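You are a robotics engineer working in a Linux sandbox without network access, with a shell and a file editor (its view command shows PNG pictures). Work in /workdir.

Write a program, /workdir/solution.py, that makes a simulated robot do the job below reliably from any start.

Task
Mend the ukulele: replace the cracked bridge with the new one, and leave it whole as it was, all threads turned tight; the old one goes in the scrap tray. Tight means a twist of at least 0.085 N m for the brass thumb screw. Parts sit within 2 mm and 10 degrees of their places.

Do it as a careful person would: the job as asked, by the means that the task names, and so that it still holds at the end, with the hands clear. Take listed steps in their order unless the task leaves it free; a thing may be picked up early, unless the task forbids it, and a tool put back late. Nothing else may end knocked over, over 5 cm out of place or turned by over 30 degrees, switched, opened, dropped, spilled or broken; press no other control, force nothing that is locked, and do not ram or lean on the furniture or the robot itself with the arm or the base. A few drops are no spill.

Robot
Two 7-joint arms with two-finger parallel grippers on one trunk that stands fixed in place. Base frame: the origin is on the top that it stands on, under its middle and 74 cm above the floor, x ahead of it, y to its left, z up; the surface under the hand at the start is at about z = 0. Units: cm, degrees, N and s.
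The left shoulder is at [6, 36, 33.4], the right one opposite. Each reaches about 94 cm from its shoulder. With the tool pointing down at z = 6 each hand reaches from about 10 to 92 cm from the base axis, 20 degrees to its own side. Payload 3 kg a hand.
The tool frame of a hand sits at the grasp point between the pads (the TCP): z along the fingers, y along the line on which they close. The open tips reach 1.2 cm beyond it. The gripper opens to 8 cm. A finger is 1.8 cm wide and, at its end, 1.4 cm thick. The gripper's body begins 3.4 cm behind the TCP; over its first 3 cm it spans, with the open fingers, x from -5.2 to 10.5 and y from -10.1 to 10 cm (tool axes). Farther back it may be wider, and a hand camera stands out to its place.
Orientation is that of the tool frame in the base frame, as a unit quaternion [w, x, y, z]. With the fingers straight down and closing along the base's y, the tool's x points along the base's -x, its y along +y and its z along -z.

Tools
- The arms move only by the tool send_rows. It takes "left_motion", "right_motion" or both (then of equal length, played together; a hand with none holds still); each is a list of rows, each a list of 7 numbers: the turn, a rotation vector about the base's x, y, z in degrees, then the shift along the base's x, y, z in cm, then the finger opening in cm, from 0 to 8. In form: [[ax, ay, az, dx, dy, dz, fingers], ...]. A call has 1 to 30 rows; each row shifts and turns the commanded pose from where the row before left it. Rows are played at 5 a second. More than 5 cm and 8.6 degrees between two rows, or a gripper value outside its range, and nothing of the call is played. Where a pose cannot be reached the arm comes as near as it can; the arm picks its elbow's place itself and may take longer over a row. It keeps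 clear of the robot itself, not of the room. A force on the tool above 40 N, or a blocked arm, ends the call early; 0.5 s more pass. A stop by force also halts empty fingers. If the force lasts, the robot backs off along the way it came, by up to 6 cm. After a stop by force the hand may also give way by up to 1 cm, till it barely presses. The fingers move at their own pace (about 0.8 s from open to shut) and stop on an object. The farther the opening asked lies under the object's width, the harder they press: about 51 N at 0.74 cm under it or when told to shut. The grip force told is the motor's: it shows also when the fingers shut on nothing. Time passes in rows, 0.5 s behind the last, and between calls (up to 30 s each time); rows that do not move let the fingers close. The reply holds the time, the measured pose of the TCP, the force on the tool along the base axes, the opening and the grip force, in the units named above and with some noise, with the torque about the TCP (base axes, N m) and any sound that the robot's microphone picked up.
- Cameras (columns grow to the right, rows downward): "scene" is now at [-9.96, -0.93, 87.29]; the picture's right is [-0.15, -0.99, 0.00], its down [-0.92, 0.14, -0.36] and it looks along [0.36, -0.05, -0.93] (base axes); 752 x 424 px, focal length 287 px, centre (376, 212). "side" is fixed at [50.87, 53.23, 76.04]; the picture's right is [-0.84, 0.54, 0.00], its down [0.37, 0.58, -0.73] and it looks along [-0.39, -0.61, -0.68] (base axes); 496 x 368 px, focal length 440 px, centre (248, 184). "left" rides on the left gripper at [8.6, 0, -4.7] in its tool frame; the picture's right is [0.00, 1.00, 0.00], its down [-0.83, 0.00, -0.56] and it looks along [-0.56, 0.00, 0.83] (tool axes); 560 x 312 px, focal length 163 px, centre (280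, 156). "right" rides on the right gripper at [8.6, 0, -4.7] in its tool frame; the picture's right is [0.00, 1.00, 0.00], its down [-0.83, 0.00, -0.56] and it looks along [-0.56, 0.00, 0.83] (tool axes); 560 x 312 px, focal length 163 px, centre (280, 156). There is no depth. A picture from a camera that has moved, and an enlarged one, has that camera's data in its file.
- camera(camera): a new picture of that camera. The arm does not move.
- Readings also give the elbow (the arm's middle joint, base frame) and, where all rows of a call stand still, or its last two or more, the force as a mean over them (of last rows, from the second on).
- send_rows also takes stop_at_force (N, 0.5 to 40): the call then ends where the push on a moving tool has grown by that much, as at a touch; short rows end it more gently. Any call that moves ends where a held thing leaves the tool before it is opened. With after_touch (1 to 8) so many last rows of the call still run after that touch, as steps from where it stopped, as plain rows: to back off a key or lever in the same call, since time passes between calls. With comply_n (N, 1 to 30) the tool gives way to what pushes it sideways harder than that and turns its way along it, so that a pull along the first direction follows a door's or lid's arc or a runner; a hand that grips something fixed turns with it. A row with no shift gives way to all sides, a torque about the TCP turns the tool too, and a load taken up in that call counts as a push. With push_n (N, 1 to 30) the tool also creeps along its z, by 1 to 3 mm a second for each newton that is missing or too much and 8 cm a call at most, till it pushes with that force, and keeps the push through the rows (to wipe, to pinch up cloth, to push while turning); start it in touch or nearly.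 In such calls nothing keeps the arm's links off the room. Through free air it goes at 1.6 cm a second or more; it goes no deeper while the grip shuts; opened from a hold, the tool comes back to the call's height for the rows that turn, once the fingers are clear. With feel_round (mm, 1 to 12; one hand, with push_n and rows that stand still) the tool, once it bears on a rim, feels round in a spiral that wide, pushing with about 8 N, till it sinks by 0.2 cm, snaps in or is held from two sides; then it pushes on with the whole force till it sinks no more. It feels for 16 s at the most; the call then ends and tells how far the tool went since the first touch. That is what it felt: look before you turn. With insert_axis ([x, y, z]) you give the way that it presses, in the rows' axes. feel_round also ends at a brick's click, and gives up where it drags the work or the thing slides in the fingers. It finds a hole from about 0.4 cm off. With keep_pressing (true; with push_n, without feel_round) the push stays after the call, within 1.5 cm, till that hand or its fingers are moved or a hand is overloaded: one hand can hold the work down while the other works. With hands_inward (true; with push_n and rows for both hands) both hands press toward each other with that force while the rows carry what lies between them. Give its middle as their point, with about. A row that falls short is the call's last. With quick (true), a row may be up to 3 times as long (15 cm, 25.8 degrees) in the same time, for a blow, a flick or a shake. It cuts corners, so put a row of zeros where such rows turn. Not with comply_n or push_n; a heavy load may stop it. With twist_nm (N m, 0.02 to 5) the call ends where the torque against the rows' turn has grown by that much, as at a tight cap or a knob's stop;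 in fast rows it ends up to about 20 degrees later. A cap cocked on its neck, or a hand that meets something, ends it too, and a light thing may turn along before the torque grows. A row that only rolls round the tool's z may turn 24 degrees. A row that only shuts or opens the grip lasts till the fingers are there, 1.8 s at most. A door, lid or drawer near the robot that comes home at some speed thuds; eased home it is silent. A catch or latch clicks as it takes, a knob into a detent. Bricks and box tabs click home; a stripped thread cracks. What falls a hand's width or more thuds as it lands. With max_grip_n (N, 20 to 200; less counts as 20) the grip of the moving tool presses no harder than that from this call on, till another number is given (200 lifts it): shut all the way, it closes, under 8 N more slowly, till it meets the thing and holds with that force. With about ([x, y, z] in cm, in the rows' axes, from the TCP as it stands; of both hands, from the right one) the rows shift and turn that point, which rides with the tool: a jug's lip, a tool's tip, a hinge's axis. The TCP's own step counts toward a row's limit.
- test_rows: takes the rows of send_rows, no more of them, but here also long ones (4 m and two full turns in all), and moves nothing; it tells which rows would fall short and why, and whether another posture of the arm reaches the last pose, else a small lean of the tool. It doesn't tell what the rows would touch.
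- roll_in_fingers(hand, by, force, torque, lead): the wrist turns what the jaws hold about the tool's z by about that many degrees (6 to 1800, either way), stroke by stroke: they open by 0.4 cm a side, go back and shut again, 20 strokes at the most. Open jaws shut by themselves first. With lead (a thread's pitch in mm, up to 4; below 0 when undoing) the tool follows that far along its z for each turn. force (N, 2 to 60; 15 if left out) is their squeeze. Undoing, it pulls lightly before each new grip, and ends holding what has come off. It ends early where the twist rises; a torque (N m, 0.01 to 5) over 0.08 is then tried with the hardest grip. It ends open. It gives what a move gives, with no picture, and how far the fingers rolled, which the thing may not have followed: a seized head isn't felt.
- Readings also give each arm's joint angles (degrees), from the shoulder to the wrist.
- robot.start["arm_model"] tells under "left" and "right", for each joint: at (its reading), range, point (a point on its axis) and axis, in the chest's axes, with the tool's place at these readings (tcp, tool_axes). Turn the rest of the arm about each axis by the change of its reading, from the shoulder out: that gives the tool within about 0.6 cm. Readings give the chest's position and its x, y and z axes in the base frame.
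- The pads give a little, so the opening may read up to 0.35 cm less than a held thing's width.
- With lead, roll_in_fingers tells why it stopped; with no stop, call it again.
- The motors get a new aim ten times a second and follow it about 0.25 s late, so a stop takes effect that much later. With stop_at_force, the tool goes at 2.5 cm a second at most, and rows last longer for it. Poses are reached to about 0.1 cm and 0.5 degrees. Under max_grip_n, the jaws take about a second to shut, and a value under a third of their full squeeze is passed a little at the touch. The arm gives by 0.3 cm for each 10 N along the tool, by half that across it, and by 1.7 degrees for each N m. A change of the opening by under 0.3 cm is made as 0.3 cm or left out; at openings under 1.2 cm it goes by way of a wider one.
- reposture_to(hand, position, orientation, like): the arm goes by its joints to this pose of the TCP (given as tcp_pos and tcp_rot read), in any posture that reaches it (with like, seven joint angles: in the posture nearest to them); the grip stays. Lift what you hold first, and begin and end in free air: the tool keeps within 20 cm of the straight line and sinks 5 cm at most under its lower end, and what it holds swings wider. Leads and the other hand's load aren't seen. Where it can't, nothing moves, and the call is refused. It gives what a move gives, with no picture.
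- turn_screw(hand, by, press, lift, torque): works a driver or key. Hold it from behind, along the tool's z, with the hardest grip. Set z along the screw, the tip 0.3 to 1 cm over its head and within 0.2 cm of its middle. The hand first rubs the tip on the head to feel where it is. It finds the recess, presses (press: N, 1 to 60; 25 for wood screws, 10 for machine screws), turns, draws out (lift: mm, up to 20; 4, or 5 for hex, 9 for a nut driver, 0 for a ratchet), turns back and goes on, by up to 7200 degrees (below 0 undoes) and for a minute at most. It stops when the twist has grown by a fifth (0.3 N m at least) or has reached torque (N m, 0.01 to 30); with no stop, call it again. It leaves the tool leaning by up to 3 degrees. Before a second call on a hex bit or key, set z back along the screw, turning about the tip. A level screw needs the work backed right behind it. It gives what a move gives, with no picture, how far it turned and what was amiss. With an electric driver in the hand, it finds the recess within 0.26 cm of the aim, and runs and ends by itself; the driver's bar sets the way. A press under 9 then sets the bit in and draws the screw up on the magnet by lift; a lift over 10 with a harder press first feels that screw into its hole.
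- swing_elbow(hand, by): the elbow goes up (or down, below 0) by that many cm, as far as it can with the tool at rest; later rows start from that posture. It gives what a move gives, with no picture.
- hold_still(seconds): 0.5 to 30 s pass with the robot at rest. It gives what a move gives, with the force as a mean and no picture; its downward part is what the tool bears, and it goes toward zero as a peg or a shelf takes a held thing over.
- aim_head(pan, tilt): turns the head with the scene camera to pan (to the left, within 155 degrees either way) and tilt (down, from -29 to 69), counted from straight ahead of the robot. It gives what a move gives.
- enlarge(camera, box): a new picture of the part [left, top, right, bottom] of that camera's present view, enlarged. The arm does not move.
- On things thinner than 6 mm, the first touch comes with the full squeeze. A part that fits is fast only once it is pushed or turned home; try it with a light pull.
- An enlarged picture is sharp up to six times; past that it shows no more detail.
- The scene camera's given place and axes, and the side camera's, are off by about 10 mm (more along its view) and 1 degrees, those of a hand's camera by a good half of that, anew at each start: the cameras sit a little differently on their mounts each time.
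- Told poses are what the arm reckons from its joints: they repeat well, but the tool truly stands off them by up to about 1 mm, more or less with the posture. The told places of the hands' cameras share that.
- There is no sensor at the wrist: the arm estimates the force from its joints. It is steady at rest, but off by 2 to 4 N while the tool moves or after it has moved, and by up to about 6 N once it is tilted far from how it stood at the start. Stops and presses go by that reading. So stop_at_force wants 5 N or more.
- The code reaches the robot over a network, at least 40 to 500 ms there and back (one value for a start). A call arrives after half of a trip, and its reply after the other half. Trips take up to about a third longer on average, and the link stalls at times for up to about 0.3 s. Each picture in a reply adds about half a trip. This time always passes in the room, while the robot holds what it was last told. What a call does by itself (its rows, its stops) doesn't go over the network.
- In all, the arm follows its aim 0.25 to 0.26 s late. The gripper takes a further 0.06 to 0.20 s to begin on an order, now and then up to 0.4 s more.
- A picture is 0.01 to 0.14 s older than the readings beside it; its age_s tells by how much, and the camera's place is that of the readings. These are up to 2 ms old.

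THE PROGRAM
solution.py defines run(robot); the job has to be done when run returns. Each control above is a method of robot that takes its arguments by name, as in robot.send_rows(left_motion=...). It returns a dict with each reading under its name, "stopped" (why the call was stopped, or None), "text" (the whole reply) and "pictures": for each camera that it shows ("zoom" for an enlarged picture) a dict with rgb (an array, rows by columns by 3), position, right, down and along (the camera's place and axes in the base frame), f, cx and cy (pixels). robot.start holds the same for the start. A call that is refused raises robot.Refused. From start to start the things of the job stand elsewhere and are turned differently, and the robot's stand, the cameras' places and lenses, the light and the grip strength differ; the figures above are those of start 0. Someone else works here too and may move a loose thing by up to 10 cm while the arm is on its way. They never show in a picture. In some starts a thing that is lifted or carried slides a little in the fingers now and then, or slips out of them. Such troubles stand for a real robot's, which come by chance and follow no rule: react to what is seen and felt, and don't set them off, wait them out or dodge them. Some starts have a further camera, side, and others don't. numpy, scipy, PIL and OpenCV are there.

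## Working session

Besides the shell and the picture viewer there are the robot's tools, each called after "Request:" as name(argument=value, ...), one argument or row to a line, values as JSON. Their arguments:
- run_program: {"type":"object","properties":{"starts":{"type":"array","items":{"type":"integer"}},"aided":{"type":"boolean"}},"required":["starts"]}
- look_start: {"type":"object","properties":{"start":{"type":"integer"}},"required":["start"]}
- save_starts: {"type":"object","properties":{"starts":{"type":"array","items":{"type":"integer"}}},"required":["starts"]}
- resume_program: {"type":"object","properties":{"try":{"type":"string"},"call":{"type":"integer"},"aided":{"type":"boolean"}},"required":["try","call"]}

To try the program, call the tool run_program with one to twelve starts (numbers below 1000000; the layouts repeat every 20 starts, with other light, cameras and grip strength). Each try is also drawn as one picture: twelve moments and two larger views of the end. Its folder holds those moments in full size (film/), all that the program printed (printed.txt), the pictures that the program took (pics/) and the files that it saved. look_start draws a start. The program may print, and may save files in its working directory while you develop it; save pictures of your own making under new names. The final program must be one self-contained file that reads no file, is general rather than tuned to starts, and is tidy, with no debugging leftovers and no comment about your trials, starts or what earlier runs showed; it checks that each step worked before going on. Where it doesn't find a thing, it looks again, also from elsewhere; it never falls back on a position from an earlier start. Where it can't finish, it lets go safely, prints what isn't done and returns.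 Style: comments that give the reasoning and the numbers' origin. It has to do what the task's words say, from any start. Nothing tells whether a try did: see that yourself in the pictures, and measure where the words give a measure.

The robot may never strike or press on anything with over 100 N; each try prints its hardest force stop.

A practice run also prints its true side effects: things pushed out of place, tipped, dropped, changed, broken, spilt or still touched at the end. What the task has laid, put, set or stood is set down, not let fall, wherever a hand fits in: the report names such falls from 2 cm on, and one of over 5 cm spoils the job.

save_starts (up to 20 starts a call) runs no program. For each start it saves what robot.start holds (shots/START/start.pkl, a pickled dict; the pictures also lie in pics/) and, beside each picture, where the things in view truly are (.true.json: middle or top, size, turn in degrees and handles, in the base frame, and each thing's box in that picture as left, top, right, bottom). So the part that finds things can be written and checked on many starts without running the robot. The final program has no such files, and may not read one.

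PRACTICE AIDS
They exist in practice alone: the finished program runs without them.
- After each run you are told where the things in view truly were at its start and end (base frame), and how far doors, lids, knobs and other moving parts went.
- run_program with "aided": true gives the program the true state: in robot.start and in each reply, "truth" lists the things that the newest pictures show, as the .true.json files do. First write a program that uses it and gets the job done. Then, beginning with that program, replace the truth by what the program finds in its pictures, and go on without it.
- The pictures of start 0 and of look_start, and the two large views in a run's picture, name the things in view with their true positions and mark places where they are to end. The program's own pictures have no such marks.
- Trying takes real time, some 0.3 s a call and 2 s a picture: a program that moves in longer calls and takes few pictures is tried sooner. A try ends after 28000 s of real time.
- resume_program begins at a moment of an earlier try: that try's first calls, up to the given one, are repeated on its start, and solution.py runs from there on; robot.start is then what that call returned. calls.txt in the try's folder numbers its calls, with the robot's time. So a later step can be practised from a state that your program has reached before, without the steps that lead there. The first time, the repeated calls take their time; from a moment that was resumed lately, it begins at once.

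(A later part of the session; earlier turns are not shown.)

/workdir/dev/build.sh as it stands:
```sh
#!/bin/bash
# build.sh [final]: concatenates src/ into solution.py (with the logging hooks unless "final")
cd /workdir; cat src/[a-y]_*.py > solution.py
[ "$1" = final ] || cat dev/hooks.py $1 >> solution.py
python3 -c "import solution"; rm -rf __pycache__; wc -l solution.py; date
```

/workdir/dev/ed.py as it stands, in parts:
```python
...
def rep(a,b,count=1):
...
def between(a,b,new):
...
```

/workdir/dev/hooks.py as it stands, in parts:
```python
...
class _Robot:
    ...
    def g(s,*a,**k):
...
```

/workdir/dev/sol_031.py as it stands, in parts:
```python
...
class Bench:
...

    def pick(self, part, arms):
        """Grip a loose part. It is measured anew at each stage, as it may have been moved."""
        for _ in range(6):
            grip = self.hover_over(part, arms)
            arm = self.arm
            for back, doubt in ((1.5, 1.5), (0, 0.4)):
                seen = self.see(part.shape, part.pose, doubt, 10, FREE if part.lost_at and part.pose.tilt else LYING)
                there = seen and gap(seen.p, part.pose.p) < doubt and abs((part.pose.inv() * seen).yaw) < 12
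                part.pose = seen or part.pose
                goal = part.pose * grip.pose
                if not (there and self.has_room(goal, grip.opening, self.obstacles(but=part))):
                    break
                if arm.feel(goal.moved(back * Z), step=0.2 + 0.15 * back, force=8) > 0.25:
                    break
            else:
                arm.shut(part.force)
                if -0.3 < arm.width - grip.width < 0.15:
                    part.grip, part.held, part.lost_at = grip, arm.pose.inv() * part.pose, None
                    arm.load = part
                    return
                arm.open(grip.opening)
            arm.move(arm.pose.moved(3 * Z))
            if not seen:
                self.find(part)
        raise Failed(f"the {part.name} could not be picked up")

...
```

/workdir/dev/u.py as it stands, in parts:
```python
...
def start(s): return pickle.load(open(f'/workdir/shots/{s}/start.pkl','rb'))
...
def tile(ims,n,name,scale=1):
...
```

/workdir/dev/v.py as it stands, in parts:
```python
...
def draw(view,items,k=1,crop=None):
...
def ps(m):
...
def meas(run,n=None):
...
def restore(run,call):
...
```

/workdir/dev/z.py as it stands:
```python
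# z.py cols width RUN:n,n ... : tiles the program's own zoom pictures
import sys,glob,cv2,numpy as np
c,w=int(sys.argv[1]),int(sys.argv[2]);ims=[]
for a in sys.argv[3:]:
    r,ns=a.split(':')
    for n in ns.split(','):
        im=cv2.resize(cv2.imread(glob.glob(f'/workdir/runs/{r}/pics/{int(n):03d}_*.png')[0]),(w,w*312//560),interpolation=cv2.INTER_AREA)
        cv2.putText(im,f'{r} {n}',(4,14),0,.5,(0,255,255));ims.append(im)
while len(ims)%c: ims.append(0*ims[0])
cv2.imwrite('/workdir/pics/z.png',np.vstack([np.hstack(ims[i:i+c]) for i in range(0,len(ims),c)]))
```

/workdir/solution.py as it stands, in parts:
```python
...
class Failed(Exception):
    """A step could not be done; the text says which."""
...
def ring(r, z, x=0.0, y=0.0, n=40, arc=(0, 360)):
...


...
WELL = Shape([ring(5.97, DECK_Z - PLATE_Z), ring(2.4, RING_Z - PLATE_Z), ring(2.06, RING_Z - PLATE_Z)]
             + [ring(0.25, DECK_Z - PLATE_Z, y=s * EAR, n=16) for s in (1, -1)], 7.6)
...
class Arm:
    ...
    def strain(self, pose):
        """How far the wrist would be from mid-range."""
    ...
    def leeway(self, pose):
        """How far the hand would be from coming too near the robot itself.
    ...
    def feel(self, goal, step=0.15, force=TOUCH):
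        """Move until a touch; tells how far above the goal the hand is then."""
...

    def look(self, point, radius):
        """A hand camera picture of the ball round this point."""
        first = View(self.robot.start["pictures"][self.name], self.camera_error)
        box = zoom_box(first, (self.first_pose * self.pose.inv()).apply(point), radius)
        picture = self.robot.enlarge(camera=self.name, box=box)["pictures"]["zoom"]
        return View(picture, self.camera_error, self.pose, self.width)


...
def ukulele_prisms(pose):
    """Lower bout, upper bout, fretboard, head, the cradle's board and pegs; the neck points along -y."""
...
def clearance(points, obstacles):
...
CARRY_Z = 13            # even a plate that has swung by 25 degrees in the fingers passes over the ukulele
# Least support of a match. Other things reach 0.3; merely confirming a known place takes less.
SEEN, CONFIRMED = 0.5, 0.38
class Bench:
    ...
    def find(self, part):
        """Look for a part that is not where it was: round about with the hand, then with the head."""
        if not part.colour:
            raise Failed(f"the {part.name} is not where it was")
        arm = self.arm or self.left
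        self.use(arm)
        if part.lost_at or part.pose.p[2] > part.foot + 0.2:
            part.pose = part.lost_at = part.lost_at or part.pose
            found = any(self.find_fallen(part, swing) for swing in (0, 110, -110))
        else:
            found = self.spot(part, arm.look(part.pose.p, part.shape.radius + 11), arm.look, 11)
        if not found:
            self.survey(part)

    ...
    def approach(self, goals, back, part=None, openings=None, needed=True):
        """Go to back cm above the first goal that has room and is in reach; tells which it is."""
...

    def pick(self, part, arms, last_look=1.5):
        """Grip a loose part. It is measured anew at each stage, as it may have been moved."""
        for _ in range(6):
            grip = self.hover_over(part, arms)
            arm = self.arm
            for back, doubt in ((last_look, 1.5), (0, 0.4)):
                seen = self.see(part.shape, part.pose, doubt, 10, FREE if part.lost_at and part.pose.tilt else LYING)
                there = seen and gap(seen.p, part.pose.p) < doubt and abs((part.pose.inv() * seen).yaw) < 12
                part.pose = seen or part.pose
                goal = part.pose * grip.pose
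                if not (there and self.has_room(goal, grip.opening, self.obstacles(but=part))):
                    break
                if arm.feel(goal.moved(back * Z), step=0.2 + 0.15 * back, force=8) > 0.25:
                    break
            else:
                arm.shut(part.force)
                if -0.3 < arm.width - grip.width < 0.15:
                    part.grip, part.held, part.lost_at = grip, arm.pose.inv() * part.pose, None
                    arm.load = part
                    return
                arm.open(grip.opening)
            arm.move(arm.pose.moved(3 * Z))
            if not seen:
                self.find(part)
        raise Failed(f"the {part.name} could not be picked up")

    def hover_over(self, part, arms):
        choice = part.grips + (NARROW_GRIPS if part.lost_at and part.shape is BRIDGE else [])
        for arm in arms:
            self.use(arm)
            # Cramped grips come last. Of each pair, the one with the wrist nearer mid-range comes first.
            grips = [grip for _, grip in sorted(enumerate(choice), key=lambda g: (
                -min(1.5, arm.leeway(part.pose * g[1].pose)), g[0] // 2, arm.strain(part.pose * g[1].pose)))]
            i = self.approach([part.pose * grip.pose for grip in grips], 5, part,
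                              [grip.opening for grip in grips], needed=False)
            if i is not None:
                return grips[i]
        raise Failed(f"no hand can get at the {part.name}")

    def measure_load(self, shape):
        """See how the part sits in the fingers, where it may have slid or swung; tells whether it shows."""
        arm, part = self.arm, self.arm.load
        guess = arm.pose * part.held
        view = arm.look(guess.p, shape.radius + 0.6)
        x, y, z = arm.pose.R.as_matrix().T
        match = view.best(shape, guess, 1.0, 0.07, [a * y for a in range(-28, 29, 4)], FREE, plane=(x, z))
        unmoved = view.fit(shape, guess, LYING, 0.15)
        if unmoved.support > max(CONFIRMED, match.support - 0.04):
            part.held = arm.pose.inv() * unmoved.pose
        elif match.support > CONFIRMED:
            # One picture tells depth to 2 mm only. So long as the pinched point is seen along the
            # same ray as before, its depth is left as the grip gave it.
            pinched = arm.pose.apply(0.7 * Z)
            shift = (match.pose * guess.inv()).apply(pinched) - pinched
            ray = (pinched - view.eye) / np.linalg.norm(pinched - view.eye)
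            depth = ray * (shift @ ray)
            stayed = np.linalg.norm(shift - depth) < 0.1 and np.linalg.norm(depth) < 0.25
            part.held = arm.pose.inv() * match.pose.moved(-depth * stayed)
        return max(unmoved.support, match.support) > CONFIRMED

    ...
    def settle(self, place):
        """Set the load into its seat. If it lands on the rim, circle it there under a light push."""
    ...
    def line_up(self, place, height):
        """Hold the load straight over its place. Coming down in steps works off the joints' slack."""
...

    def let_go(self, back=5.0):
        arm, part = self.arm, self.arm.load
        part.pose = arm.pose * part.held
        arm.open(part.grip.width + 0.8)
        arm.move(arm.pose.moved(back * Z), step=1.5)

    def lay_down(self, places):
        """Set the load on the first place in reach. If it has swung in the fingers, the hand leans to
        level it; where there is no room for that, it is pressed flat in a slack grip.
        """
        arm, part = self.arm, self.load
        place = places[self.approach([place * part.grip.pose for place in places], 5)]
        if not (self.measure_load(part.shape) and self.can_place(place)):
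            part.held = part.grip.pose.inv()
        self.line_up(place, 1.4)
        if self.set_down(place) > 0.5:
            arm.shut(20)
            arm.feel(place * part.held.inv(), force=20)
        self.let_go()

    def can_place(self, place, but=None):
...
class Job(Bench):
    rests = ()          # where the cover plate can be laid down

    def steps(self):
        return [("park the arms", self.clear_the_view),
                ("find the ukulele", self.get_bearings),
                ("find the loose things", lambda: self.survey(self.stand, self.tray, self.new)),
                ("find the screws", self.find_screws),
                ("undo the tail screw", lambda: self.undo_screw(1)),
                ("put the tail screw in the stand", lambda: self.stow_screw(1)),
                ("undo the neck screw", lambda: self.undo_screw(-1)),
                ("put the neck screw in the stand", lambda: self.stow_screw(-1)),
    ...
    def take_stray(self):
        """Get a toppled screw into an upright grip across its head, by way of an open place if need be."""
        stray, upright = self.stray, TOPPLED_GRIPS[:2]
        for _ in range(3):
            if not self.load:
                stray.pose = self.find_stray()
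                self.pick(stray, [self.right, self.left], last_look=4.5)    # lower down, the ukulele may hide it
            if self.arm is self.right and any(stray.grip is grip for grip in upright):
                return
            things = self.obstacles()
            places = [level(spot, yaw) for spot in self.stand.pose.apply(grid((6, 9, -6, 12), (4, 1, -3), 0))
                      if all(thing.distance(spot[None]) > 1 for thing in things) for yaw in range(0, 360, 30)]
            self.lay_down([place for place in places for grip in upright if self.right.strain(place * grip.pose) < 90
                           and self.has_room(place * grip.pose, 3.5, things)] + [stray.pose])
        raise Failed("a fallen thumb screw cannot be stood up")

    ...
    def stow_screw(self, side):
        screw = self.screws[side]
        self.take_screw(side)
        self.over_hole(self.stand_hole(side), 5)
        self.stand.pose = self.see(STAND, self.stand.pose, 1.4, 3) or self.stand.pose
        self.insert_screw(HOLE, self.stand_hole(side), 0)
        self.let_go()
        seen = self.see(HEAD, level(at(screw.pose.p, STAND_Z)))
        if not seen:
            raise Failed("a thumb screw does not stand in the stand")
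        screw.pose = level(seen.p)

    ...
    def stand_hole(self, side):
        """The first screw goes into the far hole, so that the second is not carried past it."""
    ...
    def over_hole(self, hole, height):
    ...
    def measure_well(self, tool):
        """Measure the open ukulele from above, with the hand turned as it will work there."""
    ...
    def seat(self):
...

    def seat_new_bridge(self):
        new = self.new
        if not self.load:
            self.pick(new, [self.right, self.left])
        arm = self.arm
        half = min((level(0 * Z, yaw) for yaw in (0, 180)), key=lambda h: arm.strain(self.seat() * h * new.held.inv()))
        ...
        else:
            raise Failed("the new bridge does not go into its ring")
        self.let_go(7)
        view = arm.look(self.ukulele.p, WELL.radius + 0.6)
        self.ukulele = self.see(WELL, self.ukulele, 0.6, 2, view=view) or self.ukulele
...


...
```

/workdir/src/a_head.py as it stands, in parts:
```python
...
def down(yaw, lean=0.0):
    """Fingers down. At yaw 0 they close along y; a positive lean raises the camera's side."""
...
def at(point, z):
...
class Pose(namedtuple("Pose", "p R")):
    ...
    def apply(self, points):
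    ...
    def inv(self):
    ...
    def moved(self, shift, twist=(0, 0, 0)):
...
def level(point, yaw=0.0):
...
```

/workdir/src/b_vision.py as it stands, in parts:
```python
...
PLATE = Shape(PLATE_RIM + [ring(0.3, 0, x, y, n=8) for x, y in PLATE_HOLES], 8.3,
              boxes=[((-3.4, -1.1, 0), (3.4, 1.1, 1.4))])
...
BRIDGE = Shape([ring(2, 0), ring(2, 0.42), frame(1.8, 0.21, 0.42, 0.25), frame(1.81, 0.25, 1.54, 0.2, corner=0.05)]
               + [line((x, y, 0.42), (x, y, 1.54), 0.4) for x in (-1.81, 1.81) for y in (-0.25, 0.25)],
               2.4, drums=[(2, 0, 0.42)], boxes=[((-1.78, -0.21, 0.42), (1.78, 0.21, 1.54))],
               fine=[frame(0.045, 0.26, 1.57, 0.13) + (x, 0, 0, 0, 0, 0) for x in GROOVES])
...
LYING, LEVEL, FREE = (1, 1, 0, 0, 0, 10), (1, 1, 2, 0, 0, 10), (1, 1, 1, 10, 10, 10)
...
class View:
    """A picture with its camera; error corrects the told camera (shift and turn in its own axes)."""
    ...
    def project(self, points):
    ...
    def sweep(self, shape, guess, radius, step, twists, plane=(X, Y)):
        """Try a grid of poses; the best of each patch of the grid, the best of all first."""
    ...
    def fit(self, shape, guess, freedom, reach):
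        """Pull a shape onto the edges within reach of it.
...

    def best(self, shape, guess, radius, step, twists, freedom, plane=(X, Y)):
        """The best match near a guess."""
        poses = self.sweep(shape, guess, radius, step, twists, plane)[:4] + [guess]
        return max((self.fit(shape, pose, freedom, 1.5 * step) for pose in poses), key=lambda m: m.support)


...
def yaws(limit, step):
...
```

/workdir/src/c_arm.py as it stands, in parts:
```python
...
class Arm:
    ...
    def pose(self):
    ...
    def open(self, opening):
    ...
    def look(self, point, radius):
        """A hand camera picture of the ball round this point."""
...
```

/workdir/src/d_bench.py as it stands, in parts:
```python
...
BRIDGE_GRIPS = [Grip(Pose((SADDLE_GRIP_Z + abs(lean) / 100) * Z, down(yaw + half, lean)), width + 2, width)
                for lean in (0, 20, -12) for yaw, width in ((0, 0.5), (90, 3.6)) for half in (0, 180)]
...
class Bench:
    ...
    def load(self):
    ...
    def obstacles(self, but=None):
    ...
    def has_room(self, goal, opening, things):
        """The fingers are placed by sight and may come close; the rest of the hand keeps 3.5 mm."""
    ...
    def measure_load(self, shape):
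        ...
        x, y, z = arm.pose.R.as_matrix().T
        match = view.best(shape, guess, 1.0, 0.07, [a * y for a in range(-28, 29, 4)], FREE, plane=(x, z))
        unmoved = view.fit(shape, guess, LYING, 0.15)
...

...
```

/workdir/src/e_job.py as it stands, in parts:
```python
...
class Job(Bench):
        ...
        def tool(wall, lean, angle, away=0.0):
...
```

View /workdir/pics/z.png

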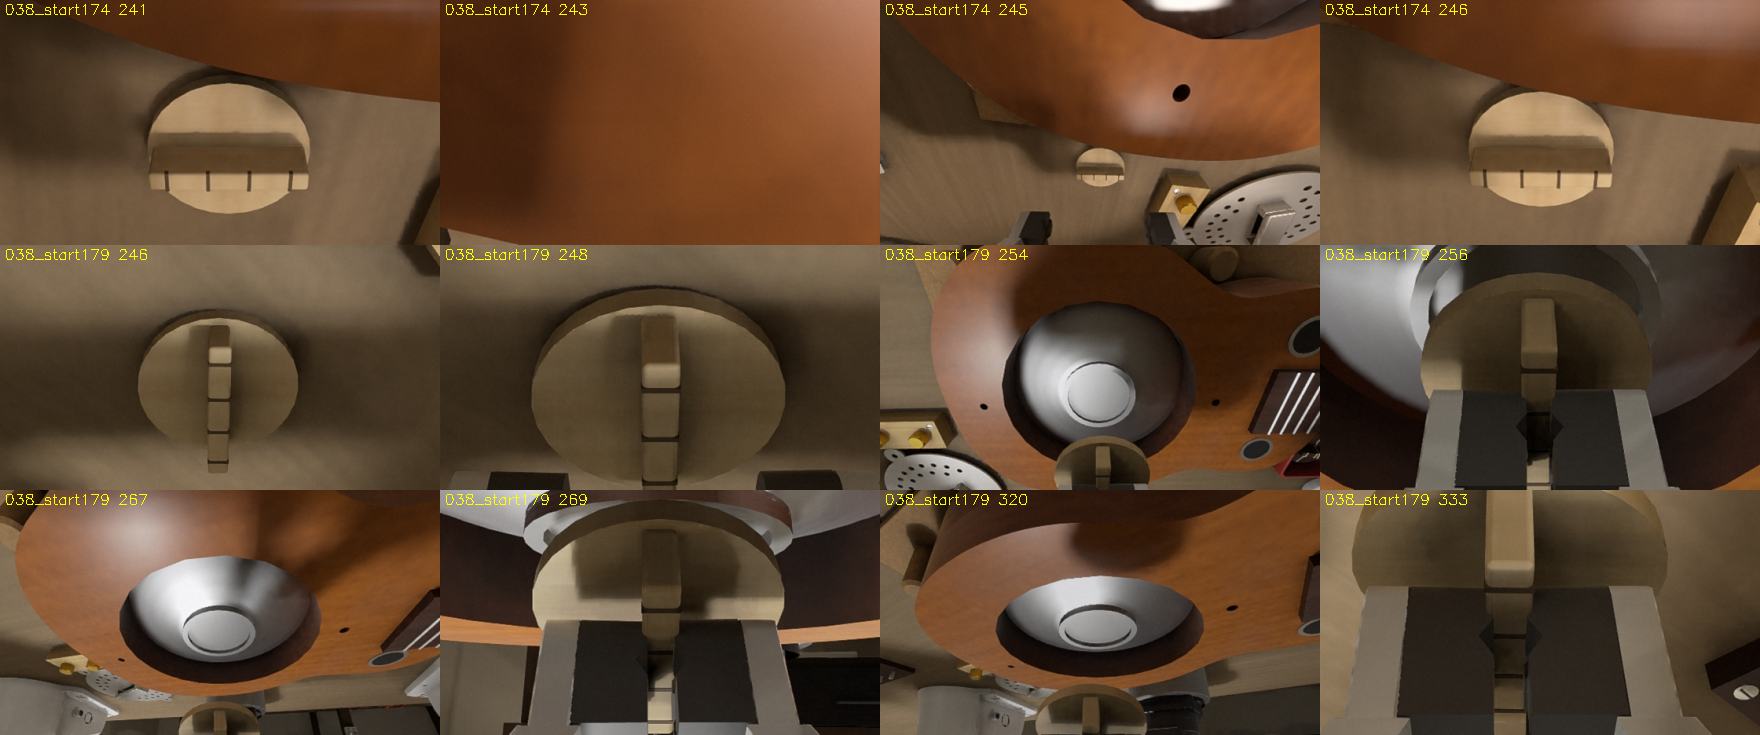

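```bash
cd /workdir && cat > dev/f.py <<'E'
# offline views from the pictures of a final-build run
from v import *
import json
def fpic(run,n):
    f=glob.glob(f'/workdir/runs/{run}/pics/{n:03d}_*.png')[0] if isinstance(n,int) else f'/workdir/runs/{run}/pics/{n}.png'
    return dict(json.load(open(f[:-3]+'json')),rgb=cv2.imread(f)[...,::-1].copy())
def ftool(p):
    A=np.array([p[k] for k in('right','down','along')]).T
    B=np.array([[0,1,0],[-.829,0,-.559],[-.559,0,.829]]).T
    R=Rotation.from_matrix(A@B.T);return Pose(np.array(p['position'])-R.apply([8.6,0,-4.7]),R)
def fcal(run,ns,c):
    shots=[];u=level((*c,6.3))
    for n in ns:
        p=fpic(run,n);v=View(p,np.zeros(6),ftool(p),3)
        m=max((v.best(PLATE,u.moved(dz*Z),2,.2,yaws(2,2),FREE) for dz in (-1.4,-.7,0,.7,1.4)),key=lambda m:m.support);shots.append((p,m))
    def misses(x): return np.concatenate([((View(p,x[:6]).project(level(at(x[6:8],6.3),x[8]).apply(m.points))-m.pixels)*m.normals).sum(1) for p,m in shots])
    s=least_squares(misses,np.r_[np.zeros(6),m.pose.p[:2],0],loss='soft_l1',f_scale=.4);print(s.x);return s.x[:6]
def fview(run,n,e,op):
    p=fpic(run,n);return View(p,e,ftool(p),op)
E
cat > dev/t20.py <<'E'
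from f import *
run='038_start179';e=fcal(run,[47,50,54,58],(22,-2))
v=fview(run,248,e,2.5);print('tool',v.tool.p,(v.tool.R*down(0).inv()).as_rotvec(degrees=True))
m=v.best(BRIDGE,level((23.3,18.6,0),47),.6,.06,yaws(10,2),LYING);print(ps(m))
held=Pose(1.85*Z,down(0)).inv();ims=[]
for n in (256,269,282,296,309,333):
    v=fview(run,n,e,.45);T=v.tool;guess=T*held;x,y,z=T.R.as_matrix().T
    m=v.best(BRIDGE,guess,1.0,.07,[a*y for a in range(-28,29,4)],FREE,plane=(x,z));u=v.fit(BRIDGE,guess,LYING,.15)
    h=T.inv()*m.pose
    print(n,'tool',T.p,(T.R*down(0).inv()).as_rotvec(degrees=True),'| match',ps(m),'held',h.p,(h.R*down(0)).as_rotvec(degrees=True),'| unmoved',round(u.support,2))
    if m.support>u.support+.04: held=h
    ims.append(draw(v,[(BRIDGE,m)]))
tile(ims,3,'t')
E
cd dev && python3 t20.py
```

```text
[-0.216  0.561  0.443  0.345 -0.339  0.306 21.953 -2.053 -0.155]
tool [23.351 18.59   3.464] [ 0.275 -0.058 47.085]
[23.347 18.569  0.   ] yaw 46.9 tilt 0.0 sup 0.67
256 tool [21.743 -2.062  8.59 ] [  -0.523   -0.126 -179.965] | match [21.766 -2.075  6.208] yaw 180.0 tilt 2.3 sup 0.65 held [0.037 0.01  2.382] [-0.056 -1.931  0.069] | unmoved 0.18
269 tool [23.573 -2.503  8.281] [ 43.876  -6.511 161.008] | match [22.392 -2.178  6.17 ] yaw 166.3 tilt 27.6 sup 0.72 held [ 0.02  -0.004  2.44 ] [0.677 2.992 0.057] | unmoved 0.44
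282 tool [23.954 -2.618  8.136] [ 46.066  -6.574 164.163] | match [22.811 -2.386  6.069] yaw 170.7 tilt 25.8 sup 0.80 held [0.086 0.035 2.372] [-0.963  5.705 -0.282] | unmoved 0.61
296 tool [24.883 -2.646  8.153] [ 45.602 -10.85  163.792] | match [23.772 -2.321  6.097] yaw 170.7 tilt 25.9 sup 0.73 held [0.095 0.057 2.357] [-1.958  5.686 -0.392] | unmoved 0.71
309 tool [26.739 -3.367  8.173] [ 43.296 -12.086 157.614] | match [24.117 -3.202  6.743] yaw -176.7 tilt 4.9 sup 0.73 held [-1.457  0.737  2.507] [-13.519  27.792 -18.253] | unmoved 0.56
333 tool [23.208 18.556  6.9  ] [ 0.102 -0.252 47.203] | match [24.985 20.406  3.45 ] yaw 67.5 tilt 30.0 sup 0.65 held [-2.55  -0.047  3.462] [ -6.622  29.644 -19.849] | unmoved 0.4
```

View /workdir/pics/t.png

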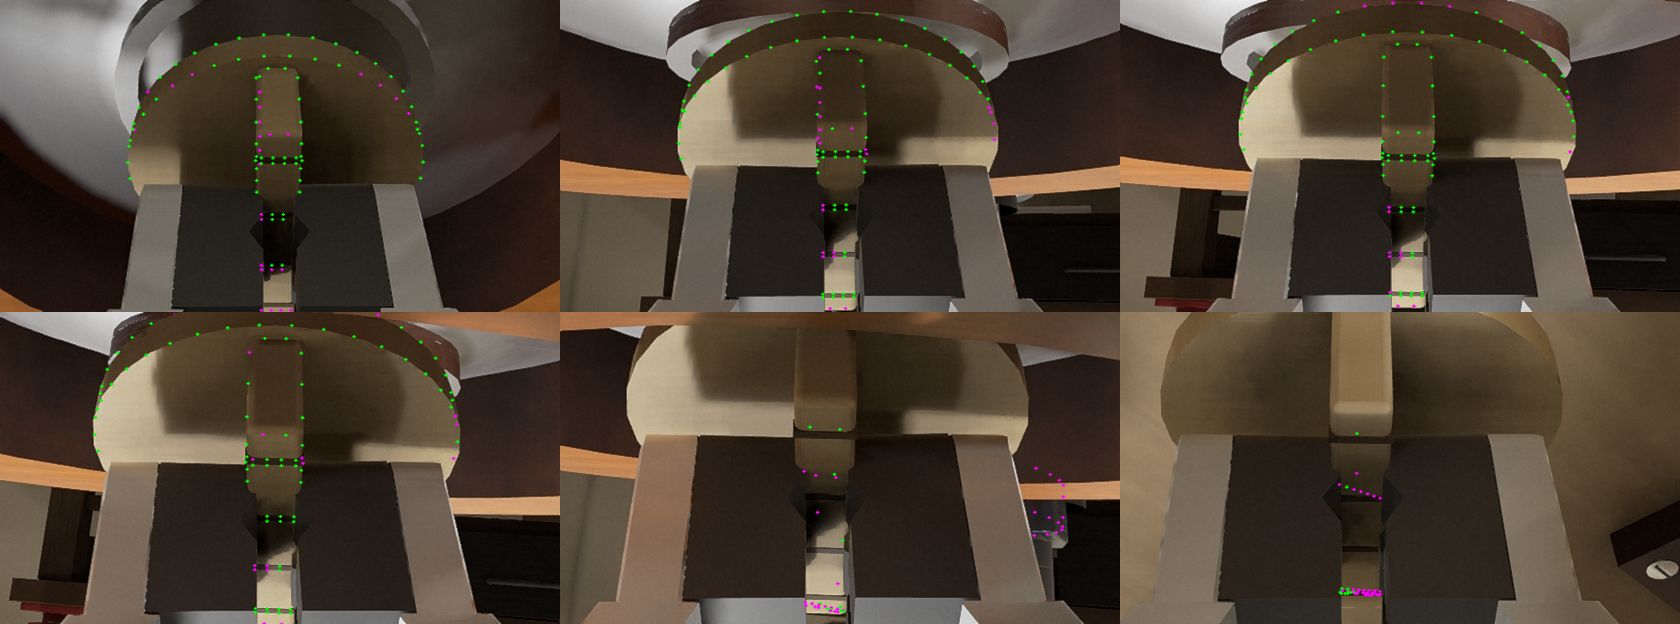

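```bash
cd /workdir/dev && cat > t21.py <<'E'
from f import *
run='038_start179';e=fcal(run,[47,50,54,58],(22,-2))
rng=np.random.default_rng(0)
for k in range(8):
    op=rng.uniform(.25,.5);held=Pose(1.85*Z+rng.normal(0,.04,3),down(rng.normal(0,.3))).inv()
    v=fview(run,256,e,op);T=v.tool;guess=T*held;x,y,z=T.R.as_matrix().T
    poses=v.sweep(BRIDGE,guess,1.0,.07,[a*y for a in range(-28,29,4)],(x,z))[:4]+[guess]
    out=[]
    for p in poses:
        m=v.fit(BRIDGE,p,FREE,.105);h=T.inv()*m.pose
        out.append(f"s{m.support:.2f} n{len(m.points)} {h.p.round(1)} {(h.R*down(0)).as_rotvec(degrees=True).round(0)}")
    print(round(op,2),' | '.join(out))
E
python3 t21.py | sed 's/  */ /g'; nproc; ls ../runs | awk -F_ '{print $1}' | uniq -c | tail -18 | tr '\n' ' '
```

```text
[-0.216 0.561 0.443 0.345 -0.339 0.306 21.953 -2.053 -0.155]
0.41 s0.70 n69 [0. 0. 2.4] [-0. -2. 0.] | s0.70 n69 [0. 0. 2.4] [-0. -2. 0.] | s0.70 n69 [0. 0. 2.4] [-0. -2. 0.] | s0.70 n69 [0. 0. 2.4] [-0. -2. 0.] | s0.22 n24 [0.1 0. 1.8] [-3. 1. 2.]
0.48 s0.62 n69 [-0. -0. 2.5] [ 1. -0. 0.] | s0.65 n66 [0. 0. 2.4] [-0. -2. 0.] | s0.62 n64 [0. 0. 2.4] [-0. -2. 0.] | s0.63 n70 [-0. -0. 2.5] [ 0. -0. 0.] | s0.22 n25 [0.1 0. 1.8] [-3. 1. 1.]
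0.45 s0.71 n39 [-0.6 0.1 2.4] [ 0. 35. -0.] | s0.47 n63 [-0.3 0.1 3.2] [ 1. 8. -1.] | s0.46 n59 [-0.3 -0.1 3.2] [ 5. 9. -1.] | s0.66 n81 [ 0. -0. 2.5] [ 2. -0. -2.] | s0.27 n34 [ 0. -0. 1.9] [ 4. 1. -2.]
0.29 s0.71 n70 [0. 0. 2.4] [-0. -2. 0.] | s0.71 n70 [0. 0. 2.4] [-0. -2. 0.] | s0.71 n70 [0. 0. 2.4] [-0. -2. 0.] | s0.50 n21 [-0.6 0. 2.3] [ 1. 31. -0.] | s0.22 n20 [ 0. -0. 1.8] [1. 0. 1.]
0.26 s0.70 n70 [0. 0. 2.4] [-0. -2. 0.] | s0.70 n70 [0. 0. 2.4] [-0. -2. 0.] | s0.70 n70 [0. 0. 2.4] [-0. -2. 0.] | s0.49 n49 [-0.4 -0.1 3.2] [5. 8. 1.] | s0.22 n20 [ 0. -0. 1.8] [ 3. 0. -0.]
0.35 s0.70 n70 [0. 0. 2.4] [-0. -2. 0.] | s0.70 n70 [0. 0. 2.4] [-0. -2. 0.] | s0.70 n70 [0. 0. 2.4] [-0. -2. 0.] | s0.54 n54 [ 0. -0. 2.3] [ 0. -6. 0.] | s0.22 n23 [ 0.3 -0. 1.7] [ 5. 1. -1.]
0.42 s0.70 n69 [0. 0. 2.4] [-0. -2. 0.] | s0.71 n70 [0. 0. 2.4] [-0. -2. 0.] | s0.69 n68 [0. 0. 2.4] [-0. -2. 0.] | s0.70 n69 [0. 0. 2.4] [-0. -2. 0.] | s0.22 n23 [ 0.2 -0.1 1.5] [ 1. -3. 2.]
0.33 s0.70 n70 [0. 0. 2.4] [-0. -2. 0.] | s0.70 n70 [0. 0. 2.4] [-0. -2. 0.] | s0.70 n70 [0. 0. 2.4] [-0. -2. 0.] | s0.69 n68 [0. 0. 2.4] [ 0. -1. 0.] | s0.19 n18 [ 0. -0.1 1.8] [2. 0. 0.]
2
      1 021       1 022      12 023       1 024      12 025      12 026       8 027       4 028       1 029       1 030      12 031       8 032       8 033       8 034      10 035       8 036      12 037      12 038 
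```

```bash
cd /workdir/dev
cat > t22.py <<'E'
from v import *
from multiprocessing import Pool
def one(f):
    d=pickle.load(open(f,'rb'))
    if 'plane' not in d['kw'] or d['shape'] not in globals(): return
    d=meas(f);v=d['view'];r,step,tw,fr=d['args'];g=d['guess'];T=v.tool;y=T.R.apply(Y)
    out=[]
    for p in v.sweep(d['S'],g,r,step,tw,d['kw']['plane'])[:8]+[g]:
        m=v.fit(d['S'],p,fr,1.5*step);pin=T.apply(.7*Z)
        out.append((m.support,len(m.points),T.R.inv().apply((m.pose*g.inv()).apply(pin)-pin),T.R.inv().apply((m.pose.R*g.R.inv()).as_rotvec(degrees=True))))
    return f,d['shape'],out,v.fit(d['S'],g,LYING,.15).support
fs=[f for b in ('025','026','031','035','036') for f in sorted(glob.glob(f'/workdir/runs/{b}_*/m*.pkl')) if any(k in f for k in('BRIDGE.','PLATE','SCREW'))]
with Pool(2) as p: R=[r for r in p.map(one,fs,20) if r]
pickle.dump(R,open('/tmp/inhand.pkl','wb'));print(len(R))
E
time OMP_NUM_THREADS=1 OPENBLAS_NUM_THREADS=1 timeout 570 python3 t22.py
```

```text
385
real	1m53.663s
user	3m38.010s
sys	0m4.205s
```

```bash
cd /workdir/dev && cat > t23.py <<'E'
import pickle,numpy as np
np.set_printoptions(precision=2,suppress=True)
R=pickle.load(open('/tmp/inhand.pkl','rb'))
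fm=lambda o:f"s{o[0]:.2f} n{o[1]} {o[2]} {o[3].round(0)}"
for S in('BRIDGE','PLATE','SCREW'):
    b=[max(o[:4]+o[-1:],key=lambda x:x[0]*x[1]) for f,s,o,u in R if s==S]
    print(S,len(b),'sup',np.percentile([x[0] for x in b],[0,5,50]),'n',np.percentile([x[1] for x in b],[0,5,50]),'offaxis',np.percentile([np.hypot(x[3][0],x[3][2]) for x in b],[50,95,100]),'y',np.percentile([abs(x[2][1]) for x in b],[50,95,100]))
for f,s,o,u in R:
    a=max(o[:4]+o[-1:],key=lambda x:x[0]);b=max(o[:4]+o[-1:],key=lambda x:x[0]*x[1]);c=max(o,key=lambda x:x[0]*x[1])
    df=lambda a,b:np.linalg.norm(a[2]-b[2])>.15 or np.linalg.norm(a[3]-b[3])>3
    if u<max(.38,b[0]-.04) and (np.linalg.norm(b[2])>.25 or np.linalg.norm(b[3])>4) or df(a,b) or df(b,c):
        print(f[14:-4],f'u{u:.2f}',fm(b),'| OLD '+fm(a) if df(a,b) else '','| TOP8 '+fm(c) if df(b,c) else '')
E
python3 t23.py | sed 's/  */ /g'
```

```text
BRIDGE 120 sup [0.57 0.66 0.76] n [56. 66. 72.] offaxis [0.54 1.45 2.19] y [0.03 0.08 0.12]
PLATE 90 sup [0.23 0.5 0.83] n [ 62. 125.3 202.5] offaxis [0.19 1.4 2.83] y [0.04 0.12 0.18]
SCREW 175 sup [0.72 0.77 0.85] n [71. 75. 83.] offaxis [0.15 0.54 1.93] y [0.03 0.09 0.12]
025_start63/m068_PLATE u0.51 s0.89 n218 [-0.31 -0.08 0.11] [ 0. 0. -0.] 
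025_start69/m086_PLATE u0.08 s0.23 n62 [-0.49 0.05 0.82] [-0. 15. -0.] 
025_start69/m087_PLATE u0.00 s0.52 n137 [ 0.73 -0.1 1.55] [-1. -0. -1.] 
025_start69/m088_PLATE u0.00 s0.41 n99 [ 0.58 -0.05 1.22] [-2. -3. -2.] 
025_start69/m089_PLATE u0.00 s0.33 n91 [0.9 0.15 1.52] [-1. -1. -1.] | OLD s0.33 n78 [1.2 0.06 0.82] [ 0. -4. 0.] 
025_start78/m075_BRIDGE u0.73 s0.70 n71 [-0.04 0.03 -0.01] [-0. -0. 0.] | TOP8 s0.77 n79 [ 0.08 0.03 -0.15] [ 0. -3. 0.]
025_start79/m081_BRIDGE u0.28 s0.68 n68 [0.03 0.03 0.45] [-0. -3. 1.] 
025_start79/m088_PLATE u0.18 s0.85 n190 [ 0.07 -0.03 0.06] [ 0. 11. 1.] 
025_start86/m079_BRIDGE u0.29 s0.70 n64 [ 0.06 -0.07 0.24] [-0. -2. 0.] 
026_start104/m072_BRIDGE u0.38 s0.76 n71 [-0.1 0.05 0.48] [ 1. -1. -0.] 
026_start110/m072_BRIDGE u0.38 s0.80 n82 [0.02 0.05 0.54] [ 1. -0. -0.] 
026_start111/m078_BRIDGE u0.18 s0.78 n116 [ 0.08 -0.05 0.26] [-0. 0. 0.] 
031_start112/m070_PLATE u0.06 s0.82 n195 [-0.02 -0.03 0.07] [ 0. -26. 1.] 
031_start140/m075_BRIDGE u0.39 s0.57 n56 [-0.57 0.08 0.88] [-2. 8. -0.] | TOP8 s0.76 n72 [-0.06 0.06 0.24] [-0. -0. 0.]
031_start140/m077_BRIDGE u0.48 s0.77 n71 [ 0.72 -0. -0.59] [ 2. -8. 1.] 
031_start142/m062_SCREW u0.33 s0.87 n84 [-0.06 -0.01 0.3 ] [-0. 1. 0.] 
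031_start145/m062_SCREW u0.36 s0.78 n75 [-0.05 -0.01 0.28] [-0. 2. -0.] 
035_start113/m077_PLATE u0.23 s0.48 n119 [ 0.34 -0.11 -0.5 ] [-1. 5. -1.] 
035_start121/m077_PLATE u0.14 s0.42 n100 [-0.02 0.18 0.44] [ 0. -9. -0.] 
035_start131/m062_SCREW u0.29 s0.87 n85 [ 0.05 -0. 0.25] [ 0. 1. -0.] 
035_start131/m077_PLATE u0.07 s0.96 n237 [0.09 0.02 0.39] [-0. -0. 0.] 
035_start131/m085_BRIDGE u0.50 s0.70 n74 [ 0.19 -0.07 -0.3 ] [-0. -1. 1.] 
036_start126/m062_SCREW u0.47 s0.88 n82 [-0.02 0.02 0.32] [-2. -3. -0.] 
```

```bash
cd /workdir/dev && cat ed.py && python3 - <<'E'
from ed import *
rep('b_vision.py','''        """The best match near a guess."""
        poses = self.sweep(shape, guess, radius, step, twists, plane)[:4] + [guess]
        return max((self.fit(shape, pose, freedom, 1.5 * step) for pose in poses), key=lambda m: m.support)
''','''        """The best match near a guess. How much of it shows counts too: a few edges fit almost anywhere."""
        poses = self.sweep(shape, guess, radius, step, twists, plane)[:tries] + [guess]
        matches = [self.fit(shape, pose, freedom, 1.5 * step) for pose in poses]
        return max(matches, key=lambda m: m.support * len(m.points))
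''')
rep('b_vision.py','twists, freedom, plane=(X, Y)):','twists, freedom, plane=(X, Y), tries=4):')
rep('d_bench.py','FREE, plane=(x, z))','FREE, (x, z), tries=15)')
E
cat > t24.py <<'E'
from f import *
from multiprocessing import Pool
e=fcal('038_start179',[47,50,54,58],(22,-2))
C=[('179',256),('025_start79',81),('025_start86',79),('026_start104',72),('026_start110',72),('026_start111',78),('031_start140',75)]
def one(c):
    rng=np.random.default_rng(0);out=[]
    for k in range(14):
        if c[0]=='179': v=fview('038_start179',256,e,.38);g=v.tool*Pose(1.85*Z,down(0)).inv()
        else: d=meas(*c);v=d['view'];g=d['guess']
        v.opening+=rng.uniform(-.1,.1);g=g.moved(rng.normal(0,.04,3),rng.normal(0,.3,3));T=v.tool;x,y,z=T.R.as_matrix().T
        m=v.best(BRIDGE,g,1.,.07,[a*y for a in range(-28,29,4)],FREE,(x,z),tries=15);h=T.inv()*m.pose
        out.append([*h.p,m.pose.tilt,m.support])
    out=np.array(out);return c,round(v.opening,2),out.min(0),out.max(0)
with Pool(2) as p:
    for r in p.map(one,C,1): print(*r)
E
OMP_NUM_THREADS=1 OPENBLAS_NUM_THREADS=1 timeout 570 python3 t24.py
```

```text
import glob
def rep(a,b,count=1):
    hits=[f for f in glob.glob('/workdir/src/*.py')+['/workdir/dev/hooks.py'] if a in open(f).read()]
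    assert len(hits)==1,(hits,a[:80])
    s=open(hits[0]).read();assert count==0 or s.count(a)==count,(s.count(a),a[:80])
    open(hits[0],'w').write(s.replace(a,b))
def between(a,b,new):
    hits=[f for f in glob.glob('/workdir/src/*.py') if a in open(f).read()]
    assert len(hits)==1,(hits,a[:80])
    s=open(hits[0]).read();assert s.count(a)==1,a;i=s.index(a);j=s.index(b,i+len(a)) if b else len(s)
    open(hits[0],'w').write(s[:i]+new+s[j:])
[-0.216  0.561  0.443  0.345 -0.339  0.306 21.953 -2.053 -0.155]Traceback (most recent call last):
  File "<stdin>", line 2, in <module>
  File "/workdir/dev/ed.py", line 4, in rep
    assert len(hits)==1,(hits,a[:80])
           ^^^^^^^^^^^^
AssertionError: ([], 'b_vision.py')
multiprocessing.pool.RemoteTraceback: 
"""
Traceback (most recent call last):
  File "/workdir/dev/t24.py", line 11, in one
    m=v.best(BRIDGE,g,1.,.07,[a*y for a in range(-28,29,4)],FREE,(x,z),tries=15);h=T.inv()*m.pose
TypeError: View.best() got an unexpected keyword argument 'tries'
"""

The above exception was the direct cause of the following exception:

Traceback (most recent call last):
  File "/workdir/dev/t24.py", line 15, in <module>
    for r in p.map(one,C,1): print(*r)
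             ~~~~~^^^^^^^^^
TypeError: View.best() got an unexpected keyword argument 'tries'
```

```bash
cd /workdir/dev && python3 - <<'E'
from ed import *
rep('''        """The best match near a guess."""
        poses = self.sweep(shape, guess, radius, step, twists, plane)[:4] + [guess]
        return max((self.fit(shape, pose, freedom, 1.5 * step) for pose in poses), key=lambda m: m.support)
''','''        """The best match near a guess. How much of it shows counts too: a few edges fit almost anywhere."""
        poses = self.sweep(shape, guess, radius, step, twists, plane)[:tries] + [guess]
        matches = [self.fit(shape, pose, freedom, 1.5 * step) for pose in poses]
        return max(matches, key=lambda m: m.support * len(m.points))
''')
rep('twists, freedom, plane=(X, Y)):','twists, freedom, plane=(X, Y), tries=4):')
rep('FREE, plane=(x, z))','FREE, (x, z), tries=15)')
E
OMP_NUM_THREADS=1 OPENBLAS_NUM_THREADS=1 timeout 570 python3 t24.py
```

```text
[-0.216  0.561  0.443  0.345 -0.339  0.306 21.953 -2.053 -0.155]
('179', 256) 0.45 [-0.005 -0.003  2.377  0.79   0.667] [0.038 0.013 2.487 2.34  0.773]
('025_start79', 81) 0.46 [ 0.023 -0.004  2.369  2.246  0.7  ] [0.058 0.038 2.393 2.576 0.742]
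('025_start86', 79) 0.45 [-0.022 -0.03   1.982  0.714  0.688] [ 0.042 -0.023  2.143  3.234  0.758]
('026_start104', 72) 0.45 [-0.113 -0.011  2.199  5.713  0.731] [-0.082 -0.005  2.28   5.983  0.815]
('026_start110', 72) 0.47 [-0.021  0.011  2.388 23.015  0.77 ] [ 0.018  0.023  2.46  24.528  0.837]
('026_start111', 78) 3.66 [ 0.516 -0.054  2.272  0.804  0.777] [ 0.542 -0.044  2.284  1.168  0.804]
('031_start140', 75) 0.49 [-0.087  0.014  2.059 23.314  0.683] [-0.052  0.022  2.135 24.35   0.802]
```

```bash
cd /workdir/dev && python3 - <<'E'
from ed import *
rep('''    def look(self, point, radius):
''','''    def eye(self, pose):
        """Where the camera is when the tool has this pose."""
        return (pose * self.first_pose.inv()).apply(self.robot.start["pictures"][self.name]["position"])

    def look(self, point, radius):
''')
rep('def pick(self, part, arms, last_look=1.5):','def pick(self, part, arms):')
rep('''            arm = self.arm
            for back, doubt in ((last_look''','''            arm, last_look = self.arm, HOVER if self.hidden(part, grip, 1.5) else 1.5
            for back, doubt in ((last_look''')
between('''            # Cramped grips come last.''','''            if i is not None:''','''            # Blind and cramped grips come last. Of each pair, the one with the wrist nearer mid-range comes first.
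            grips = [grip for _, grip in sorted(enumerate(choice), key=lambda g: (
                self.hidden(part, g[1], HOVER), -min(1.5, arm.leeway(part.pose * g[1].pose)),
                g[0] // 2, arm.strain(part.pose * g[1].pose)))]
            i = self.approach([part.pose * grip.pose for grip in grips], HOVER, part,
                              [grip.opening for grip in grips], needed=False)
''')
rep('''    def measure_load(self, shape):
''','''    def hidden(self, part, grip, back):
        """Whether the ukulele hides a part that lies beside it from a hand back cm above this grip."""
        middle = part.pose.apply(ring(part.shape.radius / 2, 0, n=8)[:, :3])
        sight = np.linspace(middle, self.arm.eye(part.pose * grip.pose) + back * Z, 20)[4:].reshape(-1, 3)
        return part.pose.p[2] < 3 and clearance(sight, ukulele_prisms(self.ukulele)) < 0

    def measure_load(self, shape):
''')
rep(''', last_look=4.5)    # lower down, the ukulele may hide it''',')')
rep('''# Least support of a match.''','''HOVER = 5               # from this far above its grip, the camera sees a part and the bench round it
# Least support of a match.''')
rep('for place in places], 5)]','for place in places], HOVER)]')
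rep('self.over_hole(self.stand_hole(side), 5)','self.over_hole(self.stand_hole(side), HOVER)')
rep('def let_go(self, back=5.0)','def let_go(self, back=HOVER)')
rep('''    rests = ()          # where the cover plate can be laid down
''','''    rests = ()          # where the cover plate can be laid down
    bridge_rest = None  # where the new bridge lay
''')
between('''    def seat_new_bridge(self):''','''        self.let_go(7)''','''    def lower_bridge(self):
        """Bring the held bridge into its ring, whichever way round suits the wrist; tells whether it went in."""
        arm, grip = self.arm, self.new.grip.pose
        half = min((level(0 * Z, yaw) for yaw in (0, 180)), key=lambda h: arm.strain(self.seat() * h * grip))
        for _ in range(3):
            self.measure_well((self.seat() * half * grip).moved(7 * Z))
            place = self.seat() * half
            arm.feel((place * grip).moved(1.9 * Z), step=0.5, force=10)
            self.measure_load(BRIDGE)
            if not self.can_place(place):
                break
            self.line_up(place, 0.5)
            if self.settle(place):
                return True
        return False

    def seat_new_bridge(self):
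        new = self.new
        if self.load:       # it has not gone in as it is held, so it gets a fresh grip
            self.lay_down([self.bridge_rest * level(0 * Z, yaw) for yaw in range(0, 360, 30)])
        self.pick(new, [self.right, self.left])
        self.bridge_rest = self.bridge_rest or new.pose
        if not self.lower_bridge():
            raise Failed("the new bridge does not go into its ring")
''')
rep('view = arm.look(self.ukulele.p, WELL.radius + 0.6)','view = self.arm.look(self.ukulele.p, WELL.radius + 0.6)')
E
cd .. && dev/build.sh final && awk 'length>120' solution.py; ls runs/031_start140/state*; grep -n "STEP seat" runs/031_start1{40,41,43}/log.txt; python3 - <<'E'
import json,glob
for s in range(20):
    for f in sorted(glob.glob(f'/workdir/shots/{s}/pics/*.true.json')):
        T=json.load(open(f));T=T if isinstance(T,list) else T.get('things',T)
        d={t['name']:t for t in T if 'centre' in t}
        if 'new bridge' in d and 'cover plate' in d:
            b,c=d['new bridge']['centre'],d['cover plate']['centre'];print(s,c[:2],round(b[0]-c[0],1),round(b[1]-c[1],1),d['new bridge'].get('yaw'));break
E
```

```text
1531 solution.py
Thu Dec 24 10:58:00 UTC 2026
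runs/031_start140/state0.txt
runs/031_start140/state116.txt
runs/031_start140/state141.txt
runs/031_start140/state173.txt
runs/031_start140/state206.txt
runs/031_start140/state21.txt
runs/031_start140/state233.txt
runs/031_start140/state253.txt
runs/031_start140/state276.txt
runs/031_start140/state290.txt
runs/031_start140/state313.txt
runs/031_start140/state32.txt
runs/031_start140/state326.txt
runs/031_start140/state353.txt
runs/031_start140/state377.txt
runs/031_start140/state4.txt
runs/031_start140/state45.txt
runs/031_start140/state69.txt
runs/031_start140/state94.txt
runs/031_start140/log.txt:147:520#206 #### STEP seat the new bridge
runs/031_start141/log.txt:142:485#203 #### STEP seat the new bridge
runs/031_start143/log.txt:143:485#199 #### STEP seat the new bridge
0 [22.0, -2.0] 10.1 19.3 -45.0
1 [32.0, -2.0] 10.0 24.9 -127.0
2 [32.0, -2.0] 10.8 23.3 93.0
3 [22.0, 3.0] 5.7 17.9 159.0
4 [32.0, -2.0] 1.8 18.3 -15.0
5 [22.0, -2.0] 13.9 15.6 -12.0
6 [22.0, -2.0] 2.1 23.8 51.0
7 [22.0, -2.0] 9.2 22.3 81.0
8 [32.0, -2.0] 1.9 14.9 -128.0
9 [27.0, -2.0] 2.3 25.1 -155.0
10 [22.0, -2.0] 0.1 15.9 -41.0
11 [27.0, 3.0] 15.0 14.2 131.0
12 [27.0, 3.0] 6.4 19.4 -15.0
13 [27.0, 3.0] 8.4 18.1 86.0
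14 [22.0, -2.0] 1.4 15.0 97.0
15 [27.0, 3.0] 4.5 24.1 158.0
16 [32.0, -2.0] 12.3 24.3 -37.0
17 [32.0, 3.0] 13.9 15.6 -90.0
18 [27.0, -2.0] -2.0 25.3 42.0
19 [22.0, -2.0] 1.3 20.6 137.0
```

```bash
cd /workdir/dev && cat > t25.py <<'E'
from v import *
j=restore('031_start140',206);c=j.ukulele.p
for leaf in (None,(12.5,3)):
  j.leaflets=[level((c[0]+leaf[0],c[1]+leaf[1],0))] if leaf else []
  print('leaflet',leaf)
  for dy in (13.7,14.5,15.5,17,19,22):
    row=[]
    for dx in (-2,0,2,5,8,10):
        cell=''
        for yaw in range(0,180,20):
            p=j.new;p.pose=level((c[0]+dx,c[1]+dy,0),yaw);things=j.obstacles(but=p);ch='#'
            for arm in (j.right,j.left):
                j.arm=arm
                gs=sorted(enumerate(BRIDGE_GRIPS),key=lambda g:(j.hidden(p,g[1],5),-min(1.5,arm.leeway(p.pose*g[1].pose)),g[0]//2,arm.strain(p.pose*g[1].pose)))
                ok=[(i,g) for i,g in gs if j.has_room(p.pose*g.pose,g.opening,things)]
                if ok:
                    i,g=ok[0];ch='!' if j.hidden(p,g,5) else ('012345' if arm is j.right else 'abcdef')[i//2];break
            cell+=ch
        row.append(cell)
    print(dy,*row,sep='\t')
E
time python3 t25.py
```

```text
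leaflet None
13.7	3!!222!##	3!#22!!#3	!!#22!!33	!!22!!33!	!222!!33!	2222!333!
14.5	#!!2#2!!#	3!!22!!33	!!222!!33	!!22!!33!	!222!333!	2222!3333
15.5	##!###!!#	3!!22!!3#	!!22!!!33	!!22!!333	!222!3333	2222!3333
17	###!###!#	3!2222!3#	!!222!333	!2222!333	2222!3333	222233333
19	#######!!	3!222!333	!2222!333	!22223333	222223332	222233322
22	222223332	222223332	222223332	222223332	222223332	222223322
leaflet (12.5, 3)
13.7	3!!222!##	3!#22!!#3	!!#2!!!3!	#########	#########	#########
14.5	#!!2#2!!#	3!!22!!33	!!22!!!3!	#########	#########	#########
15.5	##!###!!#	3!!22!!3#	!!22!!!3!	######!##	#!#######	#########
17	###!###!#	3!2222!3#	!!222!33!	#22###3##	#!#######	#########
19	#######!!	3!222!333	!2222!333	#22##33!#	!!#!!!##!	#########
22	222223332	222223332	222223332	2223333!2	!!#!!!#e!	#########
real	0m29.520s
user	0m29.659s
sys	0m0.048s
```

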